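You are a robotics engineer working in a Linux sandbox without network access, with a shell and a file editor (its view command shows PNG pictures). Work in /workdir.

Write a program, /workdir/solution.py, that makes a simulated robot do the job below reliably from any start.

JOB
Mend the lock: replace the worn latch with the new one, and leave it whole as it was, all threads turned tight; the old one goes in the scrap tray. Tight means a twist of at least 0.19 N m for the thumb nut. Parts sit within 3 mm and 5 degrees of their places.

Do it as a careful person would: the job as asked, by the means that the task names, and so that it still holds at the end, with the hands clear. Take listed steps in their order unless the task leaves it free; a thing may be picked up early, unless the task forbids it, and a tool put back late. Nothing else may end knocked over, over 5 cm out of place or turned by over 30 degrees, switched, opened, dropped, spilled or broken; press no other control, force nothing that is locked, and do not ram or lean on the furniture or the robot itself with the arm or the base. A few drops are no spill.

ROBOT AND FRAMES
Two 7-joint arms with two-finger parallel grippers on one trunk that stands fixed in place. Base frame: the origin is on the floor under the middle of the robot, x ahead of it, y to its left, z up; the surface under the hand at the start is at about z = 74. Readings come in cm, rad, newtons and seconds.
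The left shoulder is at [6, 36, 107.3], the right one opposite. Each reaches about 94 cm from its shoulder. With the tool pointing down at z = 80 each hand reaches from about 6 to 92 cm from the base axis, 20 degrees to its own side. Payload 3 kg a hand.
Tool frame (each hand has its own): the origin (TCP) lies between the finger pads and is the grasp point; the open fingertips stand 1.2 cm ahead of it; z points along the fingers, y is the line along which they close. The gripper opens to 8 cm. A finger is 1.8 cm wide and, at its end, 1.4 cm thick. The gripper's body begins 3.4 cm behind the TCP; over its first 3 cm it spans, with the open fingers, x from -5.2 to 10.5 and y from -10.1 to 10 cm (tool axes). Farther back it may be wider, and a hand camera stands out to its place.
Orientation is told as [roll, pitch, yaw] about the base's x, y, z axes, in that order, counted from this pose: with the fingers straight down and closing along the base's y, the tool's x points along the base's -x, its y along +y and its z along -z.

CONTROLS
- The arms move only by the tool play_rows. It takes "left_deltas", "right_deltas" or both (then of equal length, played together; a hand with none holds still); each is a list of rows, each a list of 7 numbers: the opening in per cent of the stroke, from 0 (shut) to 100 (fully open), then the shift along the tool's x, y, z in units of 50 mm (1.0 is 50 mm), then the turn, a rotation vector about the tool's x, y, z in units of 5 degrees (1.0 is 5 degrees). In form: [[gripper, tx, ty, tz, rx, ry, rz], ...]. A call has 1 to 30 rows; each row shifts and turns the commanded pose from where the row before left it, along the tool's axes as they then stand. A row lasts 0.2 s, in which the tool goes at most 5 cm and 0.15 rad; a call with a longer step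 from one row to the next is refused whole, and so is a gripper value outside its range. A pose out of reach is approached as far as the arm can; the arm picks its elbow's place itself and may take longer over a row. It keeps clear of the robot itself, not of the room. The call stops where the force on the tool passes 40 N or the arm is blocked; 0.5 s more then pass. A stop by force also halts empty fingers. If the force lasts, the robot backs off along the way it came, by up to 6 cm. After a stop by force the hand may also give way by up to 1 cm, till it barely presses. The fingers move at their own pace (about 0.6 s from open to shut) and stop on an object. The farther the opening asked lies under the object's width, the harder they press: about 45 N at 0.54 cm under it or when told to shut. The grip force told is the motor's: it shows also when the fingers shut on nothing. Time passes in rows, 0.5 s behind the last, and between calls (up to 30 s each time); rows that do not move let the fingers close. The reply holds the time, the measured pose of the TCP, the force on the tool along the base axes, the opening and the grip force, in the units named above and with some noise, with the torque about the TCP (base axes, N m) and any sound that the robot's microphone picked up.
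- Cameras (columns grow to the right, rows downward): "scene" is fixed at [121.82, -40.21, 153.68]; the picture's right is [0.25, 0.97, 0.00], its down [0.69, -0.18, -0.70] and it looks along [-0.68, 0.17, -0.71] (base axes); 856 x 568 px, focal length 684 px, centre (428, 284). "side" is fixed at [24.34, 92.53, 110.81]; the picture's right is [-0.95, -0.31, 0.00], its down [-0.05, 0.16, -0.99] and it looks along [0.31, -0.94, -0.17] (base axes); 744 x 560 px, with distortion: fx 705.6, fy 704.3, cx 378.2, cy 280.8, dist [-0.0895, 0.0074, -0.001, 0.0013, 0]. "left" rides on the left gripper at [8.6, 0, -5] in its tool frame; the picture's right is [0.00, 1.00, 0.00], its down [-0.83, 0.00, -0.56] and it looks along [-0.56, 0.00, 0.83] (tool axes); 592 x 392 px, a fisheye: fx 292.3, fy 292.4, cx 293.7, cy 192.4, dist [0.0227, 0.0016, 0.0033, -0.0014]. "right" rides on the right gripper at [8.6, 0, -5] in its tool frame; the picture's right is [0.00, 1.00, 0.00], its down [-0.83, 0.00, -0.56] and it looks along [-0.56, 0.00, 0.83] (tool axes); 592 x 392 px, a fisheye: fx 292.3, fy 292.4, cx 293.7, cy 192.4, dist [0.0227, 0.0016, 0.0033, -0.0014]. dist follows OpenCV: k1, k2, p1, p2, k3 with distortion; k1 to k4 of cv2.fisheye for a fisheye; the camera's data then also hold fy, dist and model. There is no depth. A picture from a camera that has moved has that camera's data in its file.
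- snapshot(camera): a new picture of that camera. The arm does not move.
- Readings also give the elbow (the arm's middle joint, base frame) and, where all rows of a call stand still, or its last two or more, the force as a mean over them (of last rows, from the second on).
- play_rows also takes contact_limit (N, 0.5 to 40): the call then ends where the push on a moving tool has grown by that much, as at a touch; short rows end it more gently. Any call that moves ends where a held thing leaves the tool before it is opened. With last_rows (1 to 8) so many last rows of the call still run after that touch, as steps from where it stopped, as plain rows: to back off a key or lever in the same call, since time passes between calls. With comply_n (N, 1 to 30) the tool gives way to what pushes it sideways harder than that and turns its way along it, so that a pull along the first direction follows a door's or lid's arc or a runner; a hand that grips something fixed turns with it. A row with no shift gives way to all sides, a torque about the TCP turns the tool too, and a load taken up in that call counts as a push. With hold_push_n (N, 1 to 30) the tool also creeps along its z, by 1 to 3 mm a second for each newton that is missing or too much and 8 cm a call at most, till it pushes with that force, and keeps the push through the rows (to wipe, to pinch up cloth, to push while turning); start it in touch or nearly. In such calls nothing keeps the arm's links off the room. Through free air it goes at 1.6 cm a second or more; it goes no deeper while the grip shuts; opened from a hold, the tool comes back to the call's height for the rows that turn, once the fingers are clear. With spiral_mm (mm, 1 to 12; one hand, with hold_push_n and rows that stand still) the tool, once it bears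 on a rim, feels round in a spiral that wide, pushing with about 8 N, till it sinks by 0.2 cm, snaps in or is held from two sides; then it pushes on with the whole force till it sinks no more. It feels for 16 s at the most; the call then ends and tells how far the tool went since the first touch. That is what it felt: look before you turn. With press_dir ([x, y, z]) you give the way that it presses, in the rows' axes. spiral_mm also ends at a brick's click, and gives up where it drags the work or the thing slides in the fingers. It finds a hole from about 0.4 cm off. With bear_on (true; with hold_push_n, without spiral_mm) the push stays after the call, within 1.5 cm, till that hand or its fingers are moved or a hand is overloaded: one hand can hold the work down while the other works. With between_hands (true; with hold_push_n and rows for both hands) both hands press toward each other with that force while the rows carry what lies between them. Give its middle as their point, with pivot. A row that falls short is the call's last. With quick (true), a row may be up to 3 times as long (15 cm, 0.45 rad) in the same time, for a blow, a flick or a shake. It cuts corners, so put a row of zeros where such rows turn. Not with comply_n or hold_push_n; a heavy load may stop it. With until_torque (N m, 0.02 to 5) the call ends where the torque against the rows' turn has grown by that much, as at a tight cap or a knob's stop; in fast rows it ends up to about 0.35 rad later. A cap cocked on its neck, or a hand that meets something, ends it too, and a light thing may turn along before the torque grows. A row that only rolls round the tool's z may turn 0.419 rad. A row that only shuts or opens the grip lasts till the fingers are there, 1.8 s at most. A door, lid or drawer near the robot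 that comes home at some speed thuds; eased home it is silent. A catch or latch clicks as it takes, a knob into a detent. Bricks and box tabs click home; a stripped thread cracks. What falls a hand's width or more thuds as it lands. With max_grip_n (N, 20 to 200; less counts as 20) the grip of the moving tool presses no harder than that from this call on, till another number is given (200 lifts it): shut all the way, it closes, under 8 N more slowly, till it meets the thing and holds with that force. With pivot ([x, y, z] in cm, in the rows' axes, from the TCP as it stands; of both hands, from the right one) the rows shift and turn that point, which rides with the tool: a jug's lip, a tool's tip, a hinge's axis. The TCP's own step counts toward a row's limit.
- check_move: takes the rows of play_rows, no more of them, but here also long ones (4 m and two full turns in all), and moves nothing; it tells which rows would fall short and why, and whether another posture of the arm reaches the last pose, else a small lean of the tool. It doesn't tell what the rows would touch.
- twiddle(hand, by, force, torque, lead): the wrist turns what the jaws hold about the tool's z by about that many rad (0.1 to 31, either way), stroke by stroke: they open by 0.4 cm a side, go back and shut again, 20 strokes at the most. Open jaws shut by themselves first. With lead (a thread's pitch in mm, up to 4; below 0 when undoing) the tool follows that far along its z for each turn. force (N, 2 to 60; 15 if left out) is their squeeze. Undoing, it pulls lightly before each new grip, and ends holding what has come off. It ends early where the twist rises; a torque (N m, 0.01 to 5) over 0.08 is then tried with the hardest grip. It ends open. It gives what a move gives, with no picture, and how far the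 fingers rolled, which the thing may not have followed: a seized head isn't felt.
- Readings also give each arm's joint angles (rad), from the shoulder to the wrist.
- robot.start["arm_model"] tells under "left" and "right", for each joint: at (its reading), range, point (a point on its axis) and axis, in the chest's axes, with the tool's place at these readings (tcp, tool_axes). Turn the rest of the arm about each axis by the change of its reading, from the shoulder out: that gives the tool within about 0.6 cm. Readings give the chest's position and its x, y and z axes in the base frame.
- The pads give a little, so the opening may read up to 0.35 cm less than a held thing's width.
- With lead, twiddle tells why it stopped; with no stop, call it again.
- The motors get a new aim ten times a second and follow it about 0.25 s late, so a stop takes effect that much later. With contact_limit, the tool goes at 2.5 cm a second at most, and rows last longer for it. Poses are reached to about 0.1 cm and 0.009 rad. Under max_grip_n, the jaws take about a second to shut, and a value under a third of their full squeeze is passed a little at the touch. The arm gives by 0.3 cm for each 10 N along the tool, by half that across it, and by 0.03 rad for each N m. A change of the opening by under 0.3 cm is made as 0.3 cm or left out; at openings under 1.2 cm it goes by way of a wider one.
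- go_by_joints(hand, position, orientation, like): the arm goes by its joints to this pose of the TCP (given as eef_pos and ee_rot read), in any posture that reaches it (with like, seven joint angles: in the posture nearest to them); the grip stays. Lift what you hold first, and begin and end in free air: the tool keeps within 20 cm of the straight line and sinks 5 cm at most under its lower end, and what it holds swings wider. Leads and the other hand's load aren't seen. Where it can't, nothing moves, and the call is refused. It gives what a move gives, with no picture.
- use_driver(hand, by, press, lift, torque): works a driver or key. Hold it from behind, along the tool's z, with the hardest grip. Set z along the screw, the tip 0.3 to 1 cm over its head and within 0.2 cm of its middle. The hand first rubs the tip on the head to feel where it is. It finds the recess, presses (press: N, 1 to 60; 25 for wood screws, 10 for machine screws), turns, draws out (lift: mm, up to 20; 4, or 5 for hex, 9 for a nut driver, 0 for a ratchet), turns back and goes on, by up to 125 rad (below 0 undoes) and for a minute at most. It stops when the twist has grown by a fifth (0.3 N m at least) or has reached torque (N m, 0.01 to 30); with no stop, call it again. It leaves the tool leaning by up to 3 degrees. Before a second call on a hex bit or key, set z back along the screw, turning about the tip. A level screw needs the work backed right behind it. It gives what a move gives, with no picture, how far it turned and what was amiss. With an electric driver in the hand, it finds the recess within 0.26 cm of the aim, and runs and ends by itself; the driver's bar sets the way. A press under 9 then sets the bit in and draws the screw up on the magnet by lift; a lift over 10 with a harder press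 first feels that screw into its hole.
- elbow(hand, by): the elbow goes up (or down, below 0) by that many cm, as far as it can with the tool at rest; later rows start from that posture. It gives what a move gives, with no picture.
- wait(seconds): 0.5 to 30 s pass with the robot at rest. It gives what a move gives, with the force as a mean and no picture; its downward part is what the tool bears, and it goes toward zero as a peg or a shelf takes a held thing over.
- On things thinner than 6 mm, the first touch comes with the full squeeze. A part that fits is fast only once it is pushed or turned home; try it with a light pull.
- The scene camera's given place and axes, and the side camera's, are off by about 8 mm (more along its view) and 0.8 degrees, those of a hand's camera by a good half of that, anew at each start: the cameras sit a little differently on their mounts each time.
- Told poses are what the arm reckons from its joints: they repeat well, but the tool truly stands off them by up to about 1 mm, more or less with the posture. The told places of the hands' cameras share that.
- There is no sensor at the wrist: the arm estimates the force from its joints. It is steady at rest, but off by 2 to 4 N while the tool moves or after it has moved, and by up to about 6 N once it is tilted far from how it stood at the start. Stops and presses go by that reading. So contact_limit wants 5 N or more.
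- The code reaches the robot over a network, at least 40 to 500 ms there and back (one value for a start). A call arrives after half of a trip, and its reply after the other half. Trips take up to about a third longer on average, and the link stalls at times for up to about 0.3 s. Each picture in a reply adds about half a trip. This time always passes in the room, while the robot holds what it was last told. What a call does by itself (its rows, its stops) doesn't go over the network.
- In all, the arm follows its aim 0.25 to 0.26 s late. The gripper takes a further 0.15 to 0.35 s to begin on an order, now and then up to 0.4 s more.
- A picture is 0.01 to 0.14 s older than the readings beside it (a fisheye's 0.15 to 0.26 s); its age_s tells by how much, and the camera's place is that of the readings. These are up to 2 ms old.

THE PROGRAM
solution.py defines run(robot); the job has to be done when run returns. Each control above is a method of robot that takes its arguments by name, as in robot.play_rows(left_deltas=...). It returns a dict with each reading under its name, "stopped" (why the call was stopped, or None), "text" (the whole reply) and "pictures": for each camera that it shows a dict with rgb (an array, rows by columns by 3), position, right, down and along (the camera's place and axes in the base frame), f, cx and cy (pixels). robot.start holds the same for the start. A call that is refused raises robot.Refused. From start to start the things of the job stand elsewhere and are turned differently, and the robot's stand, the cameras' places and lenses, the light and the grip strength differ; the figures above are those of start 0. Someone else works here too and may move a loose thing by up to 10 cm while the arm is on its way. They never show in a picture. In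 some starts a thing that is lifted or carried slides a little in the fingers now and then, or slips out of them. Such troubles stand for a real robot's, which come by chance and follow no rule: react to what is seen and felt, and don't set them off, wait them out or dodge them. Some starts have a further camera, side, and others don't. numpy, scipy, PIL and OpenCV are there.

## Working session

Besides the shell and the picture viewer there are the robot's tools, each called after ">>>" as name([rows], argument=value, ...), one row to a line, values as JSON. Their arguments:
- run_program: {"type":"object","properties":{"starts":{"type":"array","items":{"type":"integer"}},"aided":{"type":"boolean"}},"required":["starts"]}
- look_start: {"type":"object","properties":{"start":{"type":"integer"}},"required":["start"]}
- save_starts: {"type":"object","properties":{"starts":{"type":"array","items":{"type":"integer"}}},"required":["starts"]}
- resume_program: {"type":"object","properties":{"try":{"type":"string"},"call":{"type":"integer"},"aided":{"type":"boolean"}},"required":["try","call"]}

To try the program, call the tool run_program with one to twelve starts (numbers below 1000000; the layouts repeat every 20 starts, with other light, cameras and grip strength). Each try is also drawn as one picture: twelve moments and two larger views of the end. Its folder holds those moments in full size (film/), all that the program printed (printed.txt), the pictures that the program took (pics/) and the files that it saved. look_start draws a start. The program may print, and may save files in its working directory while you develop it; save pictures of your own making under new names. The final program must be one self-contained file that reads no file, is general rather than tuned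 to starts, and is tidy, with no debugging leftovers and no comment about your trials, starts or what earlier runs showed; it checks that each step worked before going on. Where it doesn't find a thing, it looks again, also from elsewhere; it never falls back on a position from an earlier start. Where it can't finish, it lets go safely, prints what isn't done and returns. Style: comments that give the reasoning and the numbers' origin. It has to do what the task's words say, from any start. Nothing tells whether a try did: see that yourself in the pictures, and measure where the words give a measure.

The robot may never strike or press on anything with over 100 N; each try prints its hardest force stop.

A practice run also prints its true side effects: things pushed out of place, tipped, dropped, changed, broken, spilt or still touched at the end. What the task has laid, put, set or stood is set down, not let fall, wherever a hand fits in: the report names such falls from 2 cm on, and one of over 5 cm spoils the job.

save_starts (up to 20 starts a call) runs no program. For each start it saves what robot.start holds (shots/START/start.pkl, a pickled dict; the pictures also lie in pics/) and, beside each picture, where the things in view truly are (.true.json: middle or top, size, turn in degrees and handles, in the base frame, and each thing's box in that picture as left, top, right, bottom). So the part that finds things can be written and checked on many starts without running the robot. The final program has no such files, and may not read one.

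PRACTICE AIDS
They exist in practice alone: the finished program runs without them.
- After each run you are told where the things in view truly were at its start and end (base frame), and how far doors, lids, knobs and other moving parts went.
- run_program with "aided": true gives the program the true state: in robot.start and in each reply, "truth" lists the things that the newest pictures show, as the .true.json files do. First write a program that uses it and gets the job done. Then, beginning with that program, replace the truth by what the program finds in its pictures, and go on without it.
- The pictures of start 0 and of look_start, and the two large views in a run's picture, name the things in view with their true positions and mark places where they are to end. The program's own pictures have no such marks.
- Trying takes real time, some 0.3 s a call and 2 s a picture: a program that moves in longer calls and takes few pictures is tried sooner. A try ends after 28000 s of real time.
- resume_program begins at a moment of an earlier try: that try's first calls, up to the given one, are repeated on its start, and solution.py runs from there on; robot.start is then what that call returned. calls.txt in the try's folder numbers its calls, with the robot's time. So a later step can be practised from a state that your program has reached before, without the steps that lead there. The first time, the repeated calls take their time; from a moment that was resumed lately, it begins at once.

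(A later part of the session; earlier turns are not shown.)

```bash
cd /workdir && cat src/p6_job.py
```

```text
# ---------------------------------------------------------------------------
# The job
# ---------------------------------------------------------------------------

TURN = 2 * np.pi
THREAD_TURNS = 6.0   # from tight to free
TIGHT = 0.36         # N m: the 0.19 asked, 0.1 for the wrist's own friction, and a margin


# How far the tool can be tipped about its y over the table before its body or camera touch.
LEANS = (0, 0.77, -0.42)


def places_in_tray(latch):
    """Poses for a latch at which it and the fingers on it keep 5 mm from the tray's walls."""
    points = np.vstack([latch.shape.corners, put(latch.grasps[0], fingers(1 + SNUG))])
    places = [screw(x, y, TRAY_FLOOR, rz=yaw + flip) for x, y, yaw, flip in itertools.product(
        (0, 0.7, -0.7), (0, 0.9, -0.9), (0, 0.25, -0.25, 0.5, -0.5), (0, np.pi))]
    return [T @ latch.stance for T in places if (abs(put(T, points)[:, :2]) + 0.5 < TRAY_INSIDE).all()]


class Job(Worker):
    """Each step makes one attempt, and is true once its result has been seen or felt."""

    def locate(self, thing):
        """Finds a thing for the right hand, which does the fine work."""
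        self.use(self.right)
        self.find(thing)
        self.use(self.right)

    def work_in(self, target, within):
        """Lowers a part into a close fit; tells whether it gets within that height of the target.
        The arm's scatter of 1 mm is about the fits' play, so a part that lands on an edge
        is stirred under a light, growing push until it is held from the side."""
        hand = self.hand
        for radius in (0.15, 0.3, None):
            height = hand.feel(raised(target, -0.4)) - 0.4
            dbg('   work in', height, (hand.pose[:2, 3] - target[:2, 3]))  #DBG
            if height < within or radius is None:
                return height < within
            ring = oval((0, 0), radius, corners=10)
            hand.play(hand.rows_through([screw(x, y, -0.15 - 0.02 * k) @ hand.pose for k, (x, y) in enumerate(ring)],
                                        0.12), contact_limit=14)
            target = pose((*hand.pose[:2, 3], target[2, 3]), target[:3, :3])

    # -- thumb nuts --

    def nut_seat(self, lock_pose, k):
        return lock_pose @ screw(*STUDS[k], COVER_TOP)

    def height_on_stud(self, k):
        """How far over the cover the nut was seen on its stud, or None if it is elsewhere."""
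        on_seat = inv(self.nut_seat(self.bench.lock.pose, k)) @ self.bench.nuts[k].pose
        if tilt(on_seat) < 0.25 and norm(on_seat[:2, 3]) < 0.4 and on_seat[2, 3] < 0.95:
            return np.clip(on_seat[2, 3], 0, PITCH * THREAD_TURNS)
        return None

    def stand_up(self, nut):
        """Brings a stray nut to the table, and as near to upright as the tool's lean allows.
        That is 68 degrees, from where it falls into its next stance: so one that lies on
        its head takes two rounds, by way of its side."""
        relief = self.bench.relief(nut)
        axis, rim = nut.pose[:3, 2], put(nut.pose, (0, 0, NUT_RIM))
        yaws = np.arctan2(axis[1], axis[0]) + np.arange(0, TURN, np.pi / 6 if abs(axis[2]) > 0.97 else np.pi)
        places = self.bench.free_places(nut, rim, 40)
        height = 1.75   # of the TCP, for the corners of leaning fingers to clear the ground

        def options(hand, upright_poses):
            return [(self.effort(hand, T @ screw(ry=lean), NUT_WIDTH, relief) + 0.2 * abs(lean), T @ screw(ry=lean))
                    for T in upright_poses for lean in LEANS]

        ways = []
        for hand in (self.right, self.left):
            starts = options(hand, [tool_pose((*rim[:2], NUT.underside(nut.pose) + height), yaw) for yaw in yaws])
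            ends = options(hand, [hand.at_wrist((*place, TABLE + height), wrist)
                                  for place in places for wrist in (0, 0.7, -0.7)])
            ways += [(a + b + 1.5 * tilt(end @ inv(start) @ nut.pose), hand, start, end)
                     for a, start in starts for b, end in ends]
        cost, hand, start, end = cheapest(ways, 1)[0]
        dbg('stand up', dp(nut.pose), cost, dp(end @ inv(start) @ nut.pose), attitude(start), attitude(end))  #DBG
        if np.isinf(cost):
            raise Trouble("the thumb nut is out of reach")
        self.use(hand)
        goal = NUT.resting(end @ inv(start) @ nut.pose, TABLE)
        self.pick(nut, inv(nut.pose) @ start)
        self.set_down([goal])

    def wrist_room(self, seat):
        """The wrist's angles between which the hand can turn over a stud and hit nothing."""
        centre = seat[:3, 3] + (0, 0, GRASP_HEIGHT)
        ends = []
        for limit in (WRIST[0] + 0.25, WRIST[1] - 0.15):
            angles = np.linspace(0.5 * np.sign(limit), limit, 20)
            clear = [self.bench.intrusion(put(self.hand.at_wrist(centre, angle), BODY)) == 0 for angle in angles]
            ends.append(angles[max(0, np.cumprod(clear).sum() - 1)])
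        return ends

    def roll(self, angle, position, per_row=0.4, **options):
        """Rolls the tool about its own axis while the TCP goes to the position."""
        hand = self.hand
        return hand.play(hand.rows_rolling(angle, per_row, put(inv(hand.pose), position)), **options)

    def comes_off(self):
        """A pull of 2 mm: a nut on its thread holds the hand back, with about 7 N."""
        hand = self.hand
        before = hand.pose[2, 3]
        hand.play([hand.row((0, 0, -0.2)), hand.row(), hand.row()])
        rise = hand.pose[2, 3] - before
        hand.play([hand.row((0, 0, 0.2))])
        return rise > 0.13

    def grip_nut(self, seat, height, angle):
        """Opens, rolls the wrist to the angle, and grips the nut that stands at the height."""
        hand = self.hand
        target = hand.at_wrist(seat[:3, 3] + (0, 0, GRASP_HEIGHT + height), angle)
        hand.jaws(NUT_WIDTH + 1.1)
        if abs(angle - hand.wrist(hand.pose)) > 0.05:
            self.roll(angle - hand.wrist(hand.pose), target[:3, 3])
        hand.settle(target)
        hand.jaws(0)
        if abs(hand.width - NUT_WIDTH) > 0.25:
            raise Trouble("the fingers did not close on the thumb nut")

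    def reach_for_nut(self, k, angle):
        """Lowers the open fingers round the nut on its stud; gives the nut's seat."""
        hand = self.hand
        over = hand.at_wrist(self.bench.nuts[k].pose[:3, 3] + (0, 0, GRASP_HEIGHT), angle)
        seat = self.nut_seat(self.lock_in(self.look_from(raised(over, 7))), k)
        over[:2, 3] = seat[:2, 3]
        hand.jaws(NUT_WIDTH + ROOMY)
        hand.settle(raised(over, 2.5))
        if hand.feel(over) > 0.25:
            raise Trouble("the fingers met something over the thumb nut")
        return seat

    def unscrew(self, k, height):
        hand, nut = self.hand, self.bench.nuts[k]
        low, high = self.wrist_room(nut.pose)
        seat = self.reach_for_nut(k, high)
        lead = PITCH * (high - low) / TURN
        for rise in np.arange(height, 2 * THREAD_TURNS * PITCH, lead):
            self.grip_nut(seat, min(rise, THREAD_TURNS * PITCH), high)
            # 1 mm more than the lead keeps a light pull on, so that a free nut stays off the thread.
            self.roll(low - high, hand.pose[:3, 3] + (0, 0, lead + 0.1))
            if self.comes_off():
                nut.grip, hand.holds = inv(NUT_GRASPS[0]), nut
                if hand.lift(1.5):
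                    return
                hand.holds = None
        raise Trouble("the thumb nut does not come off")

    def take_nut_off(self, k):
        nut = self.bench.nuts[k]
        self.locate(nut)
        if nut.lies_flat(0):
            return True
        height = self.height_on_stud(k)
        if height is None:
            return self.stand_up(nut)
        self.unscrew(k, height)
        self.bench.lock.shape = CLOSED_LOCK
        # Between the lock and the robot it is out of the way of the other parts.
        places = self.bench.free_places(nut, self.hand.pose[:3, 3] - (10, 0, 0), 4)
        self.set_down([self.hand.at_wrist((*place, TABLE + GRASP_HEIGHT), 0) @ nut.grip for place in places])

    def start_nut(self, k):
        """Takes the nut, sets it on its stud and turns it until the thread holds; gives the
        nut's seat and how far it was turned."""
        bench, hand, nut = self.bench, self.right, self.bench.nuts[k]
        seat = self.nut_seat(bench.lock.pose, k)
        low, high = self.wrist_room(seat)
        upright = hand.at_wrist(seat[:3, 3] + (0, 0, GRASP_HEIGHT), low)
        self.fetch(nut, [upright @ inv(grasp) for grasp in nut.grasps], [hand], nut.grasps)
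        for _ in range(3):
            seat = self.nut_seat(self.lock_in(self.look_from(raised(upright, 3))), k)
            if tilt(upright @ nut.grip) > 0.1:
                raise Trouble("the thumb nut sits askew in the fingers")
            target = screw(*(seat[:3, 3] - (upright @ nut.grip)[:3, 3])) @ upright
            hand.settle(raised(target, 1.5))
            # The stud's tip is 1.2 cm over the cover, the start of its thread 0.6.
            if self.work_in(target, 0.95):
                self.roll(high - low, hand.pose[:3, 3] - (0, 0, 0.1 + PITCH * (high - low) / TURN))
                if not self.comes_off():
                    nut.pose, hand.holds = seat, None
                    return seat, high - low
            hand.lift(1.5)
        raise Trouble("the thumb nut does not take the thread")

    def tighten(self, seat, turned):
        """Turns the nut home, slowly toward the end, since a stop takes a quarter second. The
        torque reading is noisy, so tight is when three fresh grips in a row are stopped."""
        hand = self.hand
        low, high = self.wrist_room(seat)
        stops = 0
        while stops < 3 and turned < (THREAD_TURNS + 3) * TURN:
            left = max(0, THREAD_TURNS * TURN - turned)
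            if left > 2 and not stops:
                start, angle, per_row = low, min(high - low, left - 1), 0.4
            else:
                start, angle, per_row = -0.5, 1.0, 0.04
            self.grip_nut(seat, PITCH * left / TURN, start)
            end = hand.pose[:3, 3] - (0, 0, PITCH * angle / TURN)
            stops = stops + 1 if self.roll(angle, end, per_row, until_torque=TIGHT) else 0
            turned += hand.wrist(hand.pose) - start
            dbg('tighten', turned / TURN, hand.wrist(hand.pose) - start, stops)  #DBG
        hand.jaws(NUT_WIDTH + ROOMY)
        hand.move(raised(hand.pose, 3), step=1.5)
        return stops == 3

    def nut_height(self, seat):
        """How far a nut stands over the cover, by a touch on its top beside the hole."""
        hand = self.hand
        target = hand.at_wrist(seat[:3, 3] + (0, 0, NUT_HEIGHT + FINGERTIP), 0)
        self.travel(raised(target, 1.5))
        hand.jaws(1.3)
        height = hand.feel(raised(target, -0.5)) - 0.5
        hand.move(raised(target, 2))
        hand.jaws(STROKE)
        dbg('nut height', height)  #DBG
        return height

    def screw_nut_on(self, k):
        nut = self.bench.nuts[k]
        self.locate(nut)
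        height = self.height_on_stud(k)
        if height is not None:
            seat, turned = self.reach_for_nut(k, 0), (THREAD_TURNS - height / PITCH) * TURN
        elif nut.lies_flat(0) or nut.lies_flat(COVER_TOP):
            seat, turned = self.start_nut(k)
        else:
            return self.stand_up(nut)
        return self.tighten(seat, turned) and abs(self.nut_height(seat)) < 0.25

    # -- cover and latches --

    def lies_at(self, thing, place):
        """In its place in the lock, within two thirds of the 3 mm and 5 degrees that the job allows."""
        shift, turn = gap(thing.pose, self.bench.lock.pose @ place)
        return shift < 0.2 and turn < 0.06

    def take_cover_off(self):
        bench, cover = self.bench, self.bench.cover
        self.locate(cover)
        if cover.lies_flat(REST_TOP) or cover.lies_flat(0):
            bench.lock.shape = OPEN_LOCK
            return True
        if bench.lock.shape is not OPEN_LOCK:   # later, a fallen cover may hide the rest
            self.locate(bench.rest)
        places = [screw(z=REST_TOP, rz=yaw) for yaw in (0, np.pi)]
        self.fetch(cover, [bench.rest.pose @ place for place in places], [self.right], cover.grasps)
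        bench.lock.shape = OPEN_LOCK
        self.set_down(places, on=bench.rest)

    def scrap_worn_latch(self):
        bench, worn = self.bench, self.bench.worn
        self.find(bench.tray)
        self.find(worn)
        corners = put(inv(bench.tray.pose) @ worn.pose, worn.shape.corners)
        if (abs(corners) < (*np.add(TRAY_INSIDE, 0.3), TRAY_TOP)).all():
            return True
        places = places_in_tray(worn)
        goals = [bench.tray.pose @ place for place in places]
        self.fetch(worn, goals, [self.right, self.left], worn.grasps, FAR_LEAN)
        self.set_down(places, FAR_LEAN, bench.tray)

    def insert(self, place, clear):
        """Lowers the held thing to its place in the lock and lets go, from a height at which
        it is clear of all that it has to pass."""
        hand, thing = self.hand, self.hand.holds
        for _ in range(2):
            view = self.look_from(raised(self.bench.lock.pose @ place @ inv(thing.grip), clear + 1))
            target = self.lock_in(view) @ place @ inv(thing.grip)
            if norm(attitude(target)[1]) > 0.2:
                raise Trouble(f"the {thing.name} sits askew in the fingers")
            hand.settle(raised(target, clear))
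            if self.work_in(target, 0.3):
                return self.release()
            hand.lift(clear)
        raise Trouble(f"the {thing.name} does not go into its place")

    def roll_over(self, latch):
        """Gives a latch on its side or back a quarter turn toward its underside, which no
        regrasp could. Pushed from the side it would only slide, so one fingertip presses on
        its head, 4 mm from the front edge, and follows the arc about the bottom edge there."""
        bench, middle = self.bench, put(latch.pose, (0, 2.8, 0.8))
        axis = put(screw(rz=heading(latch.pose)), (0, 1, 0))
        if np.cross(axis, (0, 0, 1)) @ latch.pose[:3, 2] > 0:
            axis = -axis
        forward = np.cross(axis, (0, 0, 1))
        head = put(latch.pose, latch.shape.prisms[0].corners)
        edge = np.array([*(middle + ((head - middle) @ forward).max() * forward)[:2], TABLE])
        touch = (*(edge - 0.4 * forward)[:2], head[:, 2].max())
        # It passes its balance by 47 degrees at the latest.
        arc = [put(about(edge, screw(0, 0, 0, *axis * angle)), touch) for angle in np.linspace(0, 1.0, 7)]
        tcps = np.add([*arc, arc[-1] + 1.5 * forward], (0, 0, FINGERTIP) - STROKE / 2 * forward)
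        relief, track = bench.relief(latch), [(*tcp[:2], TABLE + GRASP_HEIGHT) for tcp in tcps]
        ways = [(max(self.effort(hand, tool_pose(tcp, yaw), STROKE, relief) for tcp in track), hand, yaw)
                for hand in (self.right, self.left) for yaw in heading(latch.pose) + np.pi * np.array([0.5, -0.5])]
        cost, hand, yaw = cheapest(ways, 1)[0]
        dbg('roll over', dp(latch.pose), cost, hand.side, yaw, tcps[0], tcps[-1])  #DBG
        if cost > 0.8 or head[:, 2].min() > TABLE + 0.25 or tilt(latch.pose) < 1.3:   # not out in the open
            places = [screw(*place, TABLE, rz=yaw) @ latch.stance for yaw in (0, np.pi / 2, np.pi, -np.pi / 2)
                      for place in bench.free_places(latch, np.array([50, 0]), 4)]
            self.fetch(latch, places, [self.right, self.left], latch.grasps)
            return self.set_down(places)
        self.use(hand)
        path = [tool_pose(tcp, yaw) for tcp in tcps]
        self.travel(raised(path[0], 3))
        hand.settle(raised(path[0], 0.6))
        hand.feel(raised(path[0], -0.4))
        error = hand.pose[2, 3] - path[0][2, 3]
        hand.move(*(raised(T, error - 0.1) for T in path[1:]), step=0.4)
        hand.move(raised(hand.pose, 4))

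    def fit_new_latch(self):
        bench, new = self.bench, self.bench.new
        self.locate(new)
        if self.lies_at(new, LATCH_SEAT):
            return True
        if tilt(new.pose) > 0.35:
            return self.roll_over(new)
        # With the camera toward the tail, the tail and its guides are in the picture.
        self.fetch(new, [bench.lock.pose @ LATCH_SEAT], [self.right], new.grasps[:1])
        self.insert(LATCH_SEAT, 2.2)

    def put_cover_on(self):
        bench, cover, place = self.bench, self.bench.cover, screw(z=CASE_TOP)
        self.locate(cover)
        if self.lies_at(cover, place):
            bench.lock.shape = CLOSED_LOCK
            return True
        self.fetch(cover, [bench.lock.pose @ place], [self.right], cover.grasps)
        self.insert(place, 1.9)

    # -- the whole --

    def look_over(self):
        self.survey()
        bench, lock = self.bench, self.bench.lock.pose
        bench.cover.pose, bench.worn.pose = lock @ screw(z=CASE_TOP), lock @ LATCH_SEAT
        for k, nut in enumerate(bench.nuts):
            nut.pose = self.nut_seat(lock, k)
        return True

    def persist(self, step, *arguments):
        for _ in range(14):
            try:
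                if step(*arguments):
                    return
            except Trouble as trouble:
                print(f"Trouble: {trouble}.")
                dbg('TROUBLE', trouble)  #DBG
                self.let_go()
        raise Stuck("too many attempts failed")

    def do(self):
        steps = [("find the lock", self.look_over),
                 ("take the first thumb nut off", self.take_nut_off, 0),
                 ("take the second thumb nut off", self.take_nut_off, 1),
                 ("take the cover off", self.take_cover_off),
                 ("put the worn latch in the scrap tray", self.scrap_worn_latch),
                 ("fit the new latch", self.fit_new_latch),
                 ("put the cover on", self.put_cover_on),
                 ("screw the first thumb nut on", self.screw_nut_on, 0),
                 ("screw the second thumb nut on", self.screw_nut_on, 1)]
        try:
            while steps:
                dbg('STEP', steps[0][0])  #DBG
                self.persist(*steps[0][1:])
                steps.pop(0)
            print("The lock is mended.")
        except (Stuck, Trouble) as reason:
            print(f"Stopped: {reason}. Not done: {'; '.join(step[0] for step in steps)}.")
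        try:
            self.travel(self.hand.parking)
        except Trouble as trouble:
            print(f"Trouble: {trouble}.")


def run(robot):
    Job(robot).do()
```

```bash
cd /workdir && cat src/p4_bench.py src/p3_hand.py
```

```text
# ---------------------------------------------------------------------------
# The bench: what lies where, and where a hand has room
# ---------------------------------------------------------------------------

class Thing:
    """Something on the bench. `levels` are the heights over the table at which it can lie flat."""

    def __init__(self, name, shape, levels=(0,), grasps=(), width=None, solids=None):
        self.name, self.shape, self.levels = name, shape, TABLE + np.array(levels)
        self.grasps, self.width = grasps, width   # tool poses in the thing's frame, the best first
        self.solids = solids or [prism for prism in shape.prisms if prism.z1 > prism.z0]
        self.pose = None                          # where it was last seen or put
        self.grip = None                          # its pose in the tool's frame while held

    @property
    def centre(self):
        return put(self.pose, self.shape.centre)

    @property
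    def stance(self):
        """Its pose on a level at the origin, when it is laid down on the side that is lowest."""
        return screw()

    @property
    def squared(self):
        """Its pose once the jaws have closed on it."""
        return self.pose

    def girth(self, grasp):
        return self.width

    def flattened(self, T):
        """The pose with the same middle and heading that lies flat on the nearest level."""
        level, middle = min(self.levels, key=lambda level: abs(level - T[2, 3])), self.shape.centre
        return screw(*put(T, middle)[:2], level, rz=heading(T)) @ screw(*-middle[:2])

    def lies_flat(self, level):
        return tilt(self.pose) < 0.1 and abs(self.pose[2, 3] - TABLE - level) < 0.25


# A nut is taken by its rim, the cover by its boss. The fingertips stay 2 mm over the level
# that a thing lies on.
GRASP_HEIGHT = 1.45
NUT_WIDTH, BOSS_WIDTH = 2.5, 2.88
NUT_GRASPS = [tool_pose((0, 0, GRASP_HEIGHT), yaw) for yaw in np.arange(12) * np.pi / 6]
COVER_GRASPS = [tool_pose((*BOSS, 1.9), yaw) for yaw in (0, 0.6, -0.6, 1.6, -1.6, 2.4, -2.4, np.pi)]


def rolled(angle, height=0.55):
    """A roll of a latch about its length, by default about the middle of its stem."""
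    return about((0, 0, height), screw(ry=angle))


class Latch(Thing):
    """A latch can lie on any of four sides. In its seat, the fingers fit only at y = -1.4,
    between the guides and a stud. One that has fallen is taken wherever there is room."""

    def __init__(self, name, shape):
        quarters, across = np.arange(4) * np.pi / 2, (np.pi / 2, -np.pi / 2)
        on_stem = sorted(np.linspace(-4.4, 0.6, 26), key=lambda y: abs(y + 1.4))
        grasps = [rolled(angle, axis) @ tool_pose((0, y, z), yaw) for angle in quarters
                  for axis, y, z in [*((0.55, y, GRASP_HEIGHT) for y in on_stem), (0.81, 2.6, 1.9)]
                  for yaw in across]
        super().__init__(name, shape, (0, TRAY_FLOOR, LATCH_SEAT[2, 3]), grasps)
        self.stances = [rolled(angle) for angle in quarters]

    @property
    def stance(self):
        return min(self.stances, key=lambda stance: tilt(self.pose @ inv(stance)))

    @property
    def squared(self):
        T = self.pose @ inv(self.stance)
        return T @ rolled(np.arctan2(T[2, 0], T[2, 2])) @ self.stance

    def girth(self, grasp):
        head, stem = self.shape.prisms
        return np.ptp((head if grasp[1, 3] > 1.5 else stem).corners @ grasp[:3, 1])


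class Relief:
    """The table and some convex bodies on it, each with the height of its highest corner."""

    def __init__(self, bodies):
        bodies = [grid((-200, 200), (-200, 200), [TABLE]), *bodies]
        sides = [ConvexHull(corners[:, :2]).equations for corners in bodies]
        self.sides, self.firsts = np.vstack(sides), np.cumsum([0, *map(len, sides[:-1])])
        self.tops = np.array([corners[:, 2].max() for corners in bodies])

    def outside(self, points):
        """How far each point lies outside the outline of each body."""
        return np.maximum.reduceat(points[:, :2] @ self.sides[:, :2].T + self.sides[:, 2], self.firsts, 1)

    def heights(self, points, margin):
        return np.where(self.outside(points) < margin, self.tops, TABLE).max(1)

    def depth(self, points, margin):
        """How far the worst of the points lies under the bodies, widened by the margin."""
        return (self.heights(points, margin) - points[:, 2]).max()

    def clearance(self, points):
        """The level distance from the points to what stands over 2 mm higher than they."""
        return np.where(self.tops > points[:, 2:] + 0.2, self.outside(points), np.inf).min()

    def vacant(self, margin):
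        """A map of where nothing lies within the margin."""
        return np.array([self.heights(grid([x], YS), margin) for x in XS]) == TABLE


CELL = 0.5
XS, YS = np.arange(0, 120, CELL), np.arange(-80, 80, CELL)   # of the maps of the bench


def cells(points):
    index = np.rint((points[:, :2] - (XS[0], YS[0])) / CELL).astype(int)
    return tuple(np.clip(index, 0, (len(XS) - 1, len(YS) - 1)).T)


def disc(radius):
    return cv2.getStructuringElement(cv2.MORPH_ELLIPSE, (2 * round(radius / CELL) + 1,) * 2)


class Bench:
    def __init__(self):
        self.lock = Thing("lock", WHOLE_LOCK, solids=LOCK_SOLIDS)
        self.rest = Thing("cover rest", REST)
        self.tray = Thing("scrap tray", TRAY, solids=TRAY_SOLIDS)
        self.cover = Thing("cover", COVER, (0, REST_TOP, CASE_TOP), COVER_GRASPS, BOSS_WIDTH)
        self.nuts = [Thing("thumb nut", NUT, (0, COVER_TOP), NUT_GRASPS, NUT_WIDTH) for _ in STUDS]
        self.worn, self.new = Latch("worn latch", WORN_LATCH), Latch("new latch", NEW_LATCH)
        self.things = [self.lock, self.rest, self.tray, self.cover, *self.nuts, self.worn, self.new]
        self.bare = np.zeros((len(XS), len(YS)), bool)
        self.tall = np.zeros(self.bare.shape)

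    def chart(self, views):
        """Maps the bare table. Whatever else is there and has no name, such as a standing
        leaflet, counts as tall and as 1.5 cm wider than it looks."""
        table = np.max([view.plan("table", XS, YS, TABLE, unseen=-1) for view in views], 0)
        self.bare = table > 0.7
        other = (table >= 0) & ~self.bare & self.relief().vacant(1.7)
        other = cv2.morphologyEx(other.astype(np.uint8), cv2.MORPH_OPEN, disc(2))   # drops shadows
        self.tall = CELL * distance_transform_edt(cv2.dilate(other, disc(1.5)))

    def intrusion(self, points):
        """How far the worst of the points reaches into something tall, of up to 28 cm."""
        return (self.tall[cells(points)] * (points[:, 2] < TABLE + 28)).max()

    def relief(self, without=None):
        return Relief(put(thing.pose, solid.corners) for thing in self.things
                      if thing.pose is not None and thing is not without for solid in thing.solids)

    def free_places(self, thing, near, most=24):
        """Points of bare table with room for the thing and the fingers, the nearest first."""
        unnamed = cv2.morphologyEx((~self.bare).astype(np.uint8), cv2.MORPH_OPEN, disc(0.5))
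        room = CELL * distance_transform_edt((unnamed == 0) & self.relief(thing).vacant(CELL / 2))
        points = grid(np.arange(38, 80, 3), np.arange(-55, 40, 3))
        room = room[cells(points)]
        points = points[room > min(norm(thing.shape.corners[:, :2], axis=1).max() + 4, room.max() - 1)]
        return points[np.argsort(norm(points - near[:2], axis=1))[:most]]

    def is_clear(self, view, thing, T):
        """Whether the table is still bare where the thing is to lie; the map learns it if not."""
        ground = put(T, np.vstack([thing.shape.samples[:, :3], thing.shape.centre])) * (1, 1, 0) + (0, 0, TABLE)
        taken = view.colour_at("table", ground, unseen=1) < 0.3
        if taken.mean() > 0.1:
            self.bare &= view.plan("table", XS, YS, TABLE, unseen=1) > 0.3
        return taken.mean() <= 0.1

    # -- telling things in pictures --

    def is_lookalike(self, thing, T):
        """A nut is easily mistaken for its twin or for the cover's boss."""
        if thing.shape is not NUT:
            return False
        known = [nut.centre for nut in self.nuts if nut is not thing and nut.pose is not None]
        known.append(put(self.cover.pose, (*BOSS, 1.2)))
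        return min(norm(put(T, NUT.centre) - point) for point in known) < 1.8

    def match(self, thing, views, guesses, spread, reaches=WIDE):
        """The best fit from any of the guesses, and its merit: edges and colour both count."""
        best, best_merit = None, 0
        for guess in guesses:
            T, support = fit(views, thing.shape, guess, spread, reaches)
            colour = np.mean([view.resemblance(thing.shape, T) for view in views])
            merit = support * ramp(colour, 0.2, 0.7)
            if merit > best_merit and thing.shape.underside(T) > TABLE - 0.4 and not self.is_lookalike(thing, T):
                best, best_merit = T, merit
        return best, best_merit

    def recognise(self, thing, view):
        """Whether one picture shows the thing where it should be; if so, its pose is refined."""
        T, merit = self.match(thing, [view], [thing.pose], ON_A_LEVEL)
        dbg('   recognise', thing.name, dp(T), merit)  #DBG
        if merit < 0.45 or gap(T, thing.pose)[0] > 1.5:
            return False
        thing.pose = T
        return True

    def examine(self, thing, views, expected):
        """The thing's pose by close pictures from two sides, wherever and however it has
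        fallen, or None. A right fit has a merit of about 0.85, a wrong one up to 0.6."""
        shape = thing.shape

        def best(*matches):
            return max(matches, key=lambda match: match[1])

        def flat_near(T):
            flat = thing.flattened(T)
            return best(*(self.match(thing, views, [flat], ON_A_LEVEL, reaches) for reaches in (NEAR, WIDE)))

        def tumbled_near(poses):
            return self.match(thing, views, [T @ turn for T in poses for turn in shape.tumbles], ANYHOW)

        T, merit = best(flat_near(expected), tumbled_near([expected]))
        dbg('   expected', thing.name, dp(T), merit)  #DBG
        if merit < 0.75:
            spots = [s for level in (np.arange(0, 5, 1.1) if thing.grasps else [0])
                     for s in spot(views, shape, TABLE + level, expected[:2, 3], 13, 3)]
            spots = [S for _, S in sorted(spots, key=lambda s: -s[0]) if not self.is_lookalike(thing, S)]
            T, merit = best((T, merit), tumbled_near(spots[:7]))
            if merit > 0.3:
                T, merit = best((T, merit), tumbled_near([T]), flat_near(T))
            dbg('   searched', thing.name, dp(T), merit)  #DBG
        if merit < 0.5:
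            return None
        # Lying flat on a known level is the likelier story, if it fits about as well.
        flat, flat_merit = flat_near(T)
        dbg('   flat', dp(flat), flat_merit)  #DBG
        return flat if flat_merit > merit - 0.07 and gap(flat, T)[1] < 0.2 else T

    def search(self, thing, views, centre=(60, 0), radius=45):
        """Places at which pictures from afar may show the thing, the likeliest first."""
        found = []
        for view in views:
            for score, S in spot([view], thing.shape, TABLE, centre, radius, 6):
                # A pattern hardly tells head from tail.
                T, merit = self.match(thing, [view], [S, S @ screw(rz=np.pi)], ON_A_LEVEL, NEAR)
                if merit > 0:
                    found.append((score * merit, T))
        return sorted(found, key=lambda pair: -pair[0])


# ---------------------------------------------------------------------------
# Moving a hand
# ---------------------------------------------------------------------------

class Trouble(Exception):
    """An attempt went wrong; the step may be tried again."""


class Stuck(Exception):
    """The job cannot go on."""


STROKE = 8.0             # the jaws' full opening
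FINGERTIP = 1.26         # from the TCP to the finger ends
TOUCH = 6                # N: clear of the 2 to 4 N by which the force reading wanders
WRIST = (-3.55, 1.9)     # the last joint's range, less a margin
ARM_SPAN = 71.3          # shoulder to wrist: 71.9 cm by the arm model, less a margin
ARM_FOLD = 22.5          # the same with the elbow fully bent: 21.3 cm, and a margin
WRIST_OFFSET = (8.8, 20.7)   # the wrist lies this far inward of the tool's axis and behind the TCP
FAR_LEAN = 0.5           # the tool may lean this much for a place that it can't reach upright
ROOMY, SNUG = 1.5, 0.7   # how much wider than a thing the jaws open round it
# Points on the underside of the gripper's body and camera, which form a cross by the description.
BODY = np.vstack([grid(np.linspace(-3.3, 3.3, 4), np.linspace(-10.1, 10.1, 11), [-3.4]),
                  grid(np.linspace(-5.2, 11.5, 9), np.linspace(-3, 3, 4), [-3.4])])
# Points on a finger's end and on its thicker root, from the pad outward.
FINGER = np.vstack([grid(np.linspace(-0.9, 0.9, 7), np.linspace(0, 1.4, 5), [FINGERTIP]),
                    grid((-0.9, 0.9), [2.4], [-1.5])])


def fingers(opening):
    finger = FINGER + (0, opening / 2, 0)
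    return np.vstack([finger, finger * (1, -1, 1)])


class Hand:
    """One arm and its gripper. `latest` is the newest reply, shared by both hands."""

    def __init__(self, robot, side, latest):
        self.robot, self.side, self.latest = robot, side, latest
        self.camera = Camera()
        self.sign = 1 if side == "right" else -1
        self.shoulder = np.add(latest["chest position"], latest["arm_model"][side]["point"][0])
        self.parking = tool_pose((40, -50 * self.sign, 106), 0)
        self.stations = [tool_pose((x, -18 * self.sign, 106), 0) for x in (40, 64)]
        self.opening = STROKE
        self.holds = None

    @property
    def pose(self):
        turn = Rotation.from_euler("xyz", self.latest[self.side + "_ee_rot"])
        return pose(self.latest[self.side + "_eef_pos"], turn.as_matrix() @ DOWN)

    @property
    def width(self):
        return self.latest[self.side + "_grip_width"]

    # -- what the arm can reach --

    def bearing(self, position):
        return np.arctan2(position[1] - self.shoulder[1], position[0] - self.shoulder[0])

    def wrist(self, T):
        """The last joint's angle at a pose: the tool's yaw counted from the arm's plane."""
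        middle = np.mean(WRIST)
        return middle + wrap(self.sign * (self.bearing(T[:3, 3]) - attitude(T)[0]) - middle)

    def at_wrist(self, position, angle):
        """The upright tool pose at which the last joint has this angle."""
        return tool_pose(position, self.bearing(position) - self.sign * angle)

    def arm(self, T):
        """How far out the wrist is from the shoulder at a pose, and how far in a straight line."""
        axis, b = T[:3, 2], self.bearing(T[:3, 3])
        outward = np.array([np.cos(b), np.sin(b), 0])
        outward -= axis * (outward @ axis)
        to_wrist = T[:3, 3] - WRIST_OFFSET[0] * outward / norm(outward) - WRIST_OFFSET[1] * axis - self.shoulder
        return norm(to_wrist[:2]), norm(to_wrist)

    def strain(self, T):
        """0 for an easy pose, 1 or 2 near a limit, infinite beyond one."""
        angle, (out, span) = self.wrist(T), self.arm(T)
        if span > ARM_SPAN or out < ARM_FOLD or not WRIST[0] < angle < WRIST[1] or norm(attitude(T)[1]) > 0.8:
            return np.inf
        # Pointing far inward or sideways swings the elbow round and the forearm toward the table.
        outward, sideways, _ = put(screw(rz=-self.bearing(T[:3, 3])), T[:3, 2])
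        awkward = 6 * (max(0, -outward - 0.42) + max(0, abs(sideways) - 0.45))
        return awkward + max(ramp(min(angle - WRIST[0], WRIST[1] - angle), 0.6, 0),
                             2 * ramp(min(ARM_SPAN - span, out - ARM_FOLD), 4, 0))

    def leaned(self, T, most):
        """The pose tipped outward, as little as brings it within reach, with the fingers no lower."""
        b = self.bearing(T[:3, 3])
        for angle in np.arange(0, most + 1e-6, 0.03):
            tipped = about(T[:3, 3], screw(rx=angle * np.sin(b), ry=-angle * np.cos(b))) @ T
            if self.arm(tipped)[1] <= ARM_SPAN - 1:
                break
        tips = fingers(1 + SNUG)   # as on a latch's stem
        return raised(tipped, put(T, tips)[:, 2].min() - put(tipped, tips)[:, 2].min())

    def within_reach(self, T, margin=0):
        """The pose, shifted toward the shoulder or away from it until the arm can take it."""
        b = self.bearing(T[:3, 3])
        while self.arm(T)[1] > ARM_SPAN - margin:
            T = screw(-0.5 * np.cos(b), -0.5 * np.sin(b)) @ T
        while self.arm(T)[0] < ARM_FOLD + margin:
            T = screw(0.5 * np.cos(b), 0.5 * np.sin(b)) @ T
        return T

    # -- motion --

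    def path(self, start, end, step):
        """Poses from start to end. Yaw is unwound, so that the wrist stays in its range."""
        a, b = (np.r_[T[:3, 3], self.bearing(T[:3, 3]) - self.sign * self.wrist(T), attitude(T)[1]]
                for T in (start, end))
        count = int(max(norm((b - a)[:3]) / step, norm((b - a)[3:]) / 0.14)) + 1
        return [tool_pose(c[:3], c[3], c[4:]) for c in np.linspace(a, b, count + 1)]

    def row(self, shift=(0, 0, 0), turn=(0, 0, 0)):
        """A row in play_rows' units, from a shift in cm and a turn in rad."""
        return [100 * self.opening / STROKE, *(float(x) / 5 for x in shift),
                *(float(x) / 5 for x in np.degrees(turn))]

    def rows_through(self, targets, step):
        rows = []
        for start, end in zip([self.pose, *targets], targets):
            path = self.path(start, end, step)
            steps = [inv(A) @ B for A, B in zip(path, path[1:])]
            rows += [self.row(D[:3, 3], Rotation.from_matrix(D[:3, :3]).as_rotvec()) for D in steps]
        return rows

    def rows_rolling(self, angle, per_row, shift=(0, 0, 0)):
        """Rows that roll about the tool's z while it shifts along its present axes."""
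        count = int(np.ceil(abs(angle) / per_row))
        return [self.row(put(screw(rz=-angle * k / count), shift) / count, (0, 0, angle / count))
                for k in range(count)]

    def play(self, rows, **options):
        """Plays rows; tells why they were stopped, or None."""
        for first in range(0, len(rows), 30):
            self.latest.update(self.robot.play_rows(**{self.side + "_deltas": rows[first:first + 30]}, **options))
            dbg_play(self, rows[first:first + 30], options)  #DBG
            if self.holds and self.width < 0.3:
                thing, self.holds = self.holds, None
                thing.pose = self.pose @ thing.grip
                raise Trouble(f"the {thing.name} slipped out of the fingers")
            if self.latest["stopped"]:
                return self.latest["stopped"]
        return None

    def move(self, *targets, step=4.5, pause=0):
        """Goes through free air."""
        stopped = self.play(self.rows_through(targets, step) + [self.row()] * pause)
        if stopped or gap(self.pose, targets[-1])[0] > 1:
            raise Trouble(f"the {self.side} hand did not get where it was sent ({stopped})")

    def settle(self, target):
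        """A move ends up to 1 mm off; repeating what is missing about halves that."""
        for _ in range(3):
            self.move(target, step=2)
            shift, turn = gap(self.pose, target)
            if shift < 0.07 and turn < 0.007:
                break

    def feel(self, target, limit=TOUCH):
        """Creeps to the target until a touch; tells how far short of it the tool stays.

        At 1 cm/s the stop's delay of 0.25 s adds less than 10 N. A stop counts only
        when a second try gets no farther, since the force reading is noisy.
        """
        short = np.inf
        for _ in range(5):
            stopped = self.play(self.rows_through([target], 0.2), contact_limit=limit)
            before, short = short, gap(self.pose, target)[0]
            if not stopped or short < 0.1 or before - short < 0.1:
                break
        return short

    def lift(self, height):
        """Lifts gently; tells whether the load came free."""
        return not self.play(self.rows_through([raised(self.pose, height)], 0.4), contact_limit=20)

    def raise_elbow(self):
        """A tool that was tipped far can leave the elbow hanging under the shoulder."""
        if self.latest[self.side + "_elbow"][2] < self.shoulder[2]:
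            self.latest.update(self.robot.elbow(hand=self.side, by=25))

    def jaws(self, opening):
        self.opening = opening
        self.play([self.row()])

    def look(self, *targets, step=4.5):
        """A picture, after a pause: a fisheye's is up to 0.26 s older than the readings."""
        self.move(*(targets or [self.pose]), step=step, pause=2)
        reply = self.robot.snapshot(camera=self.side)
        dbg_look(self, reply)  #DBG
        return View(self.camera, reply["pictures"][self.side], self.pose, self.width)
```

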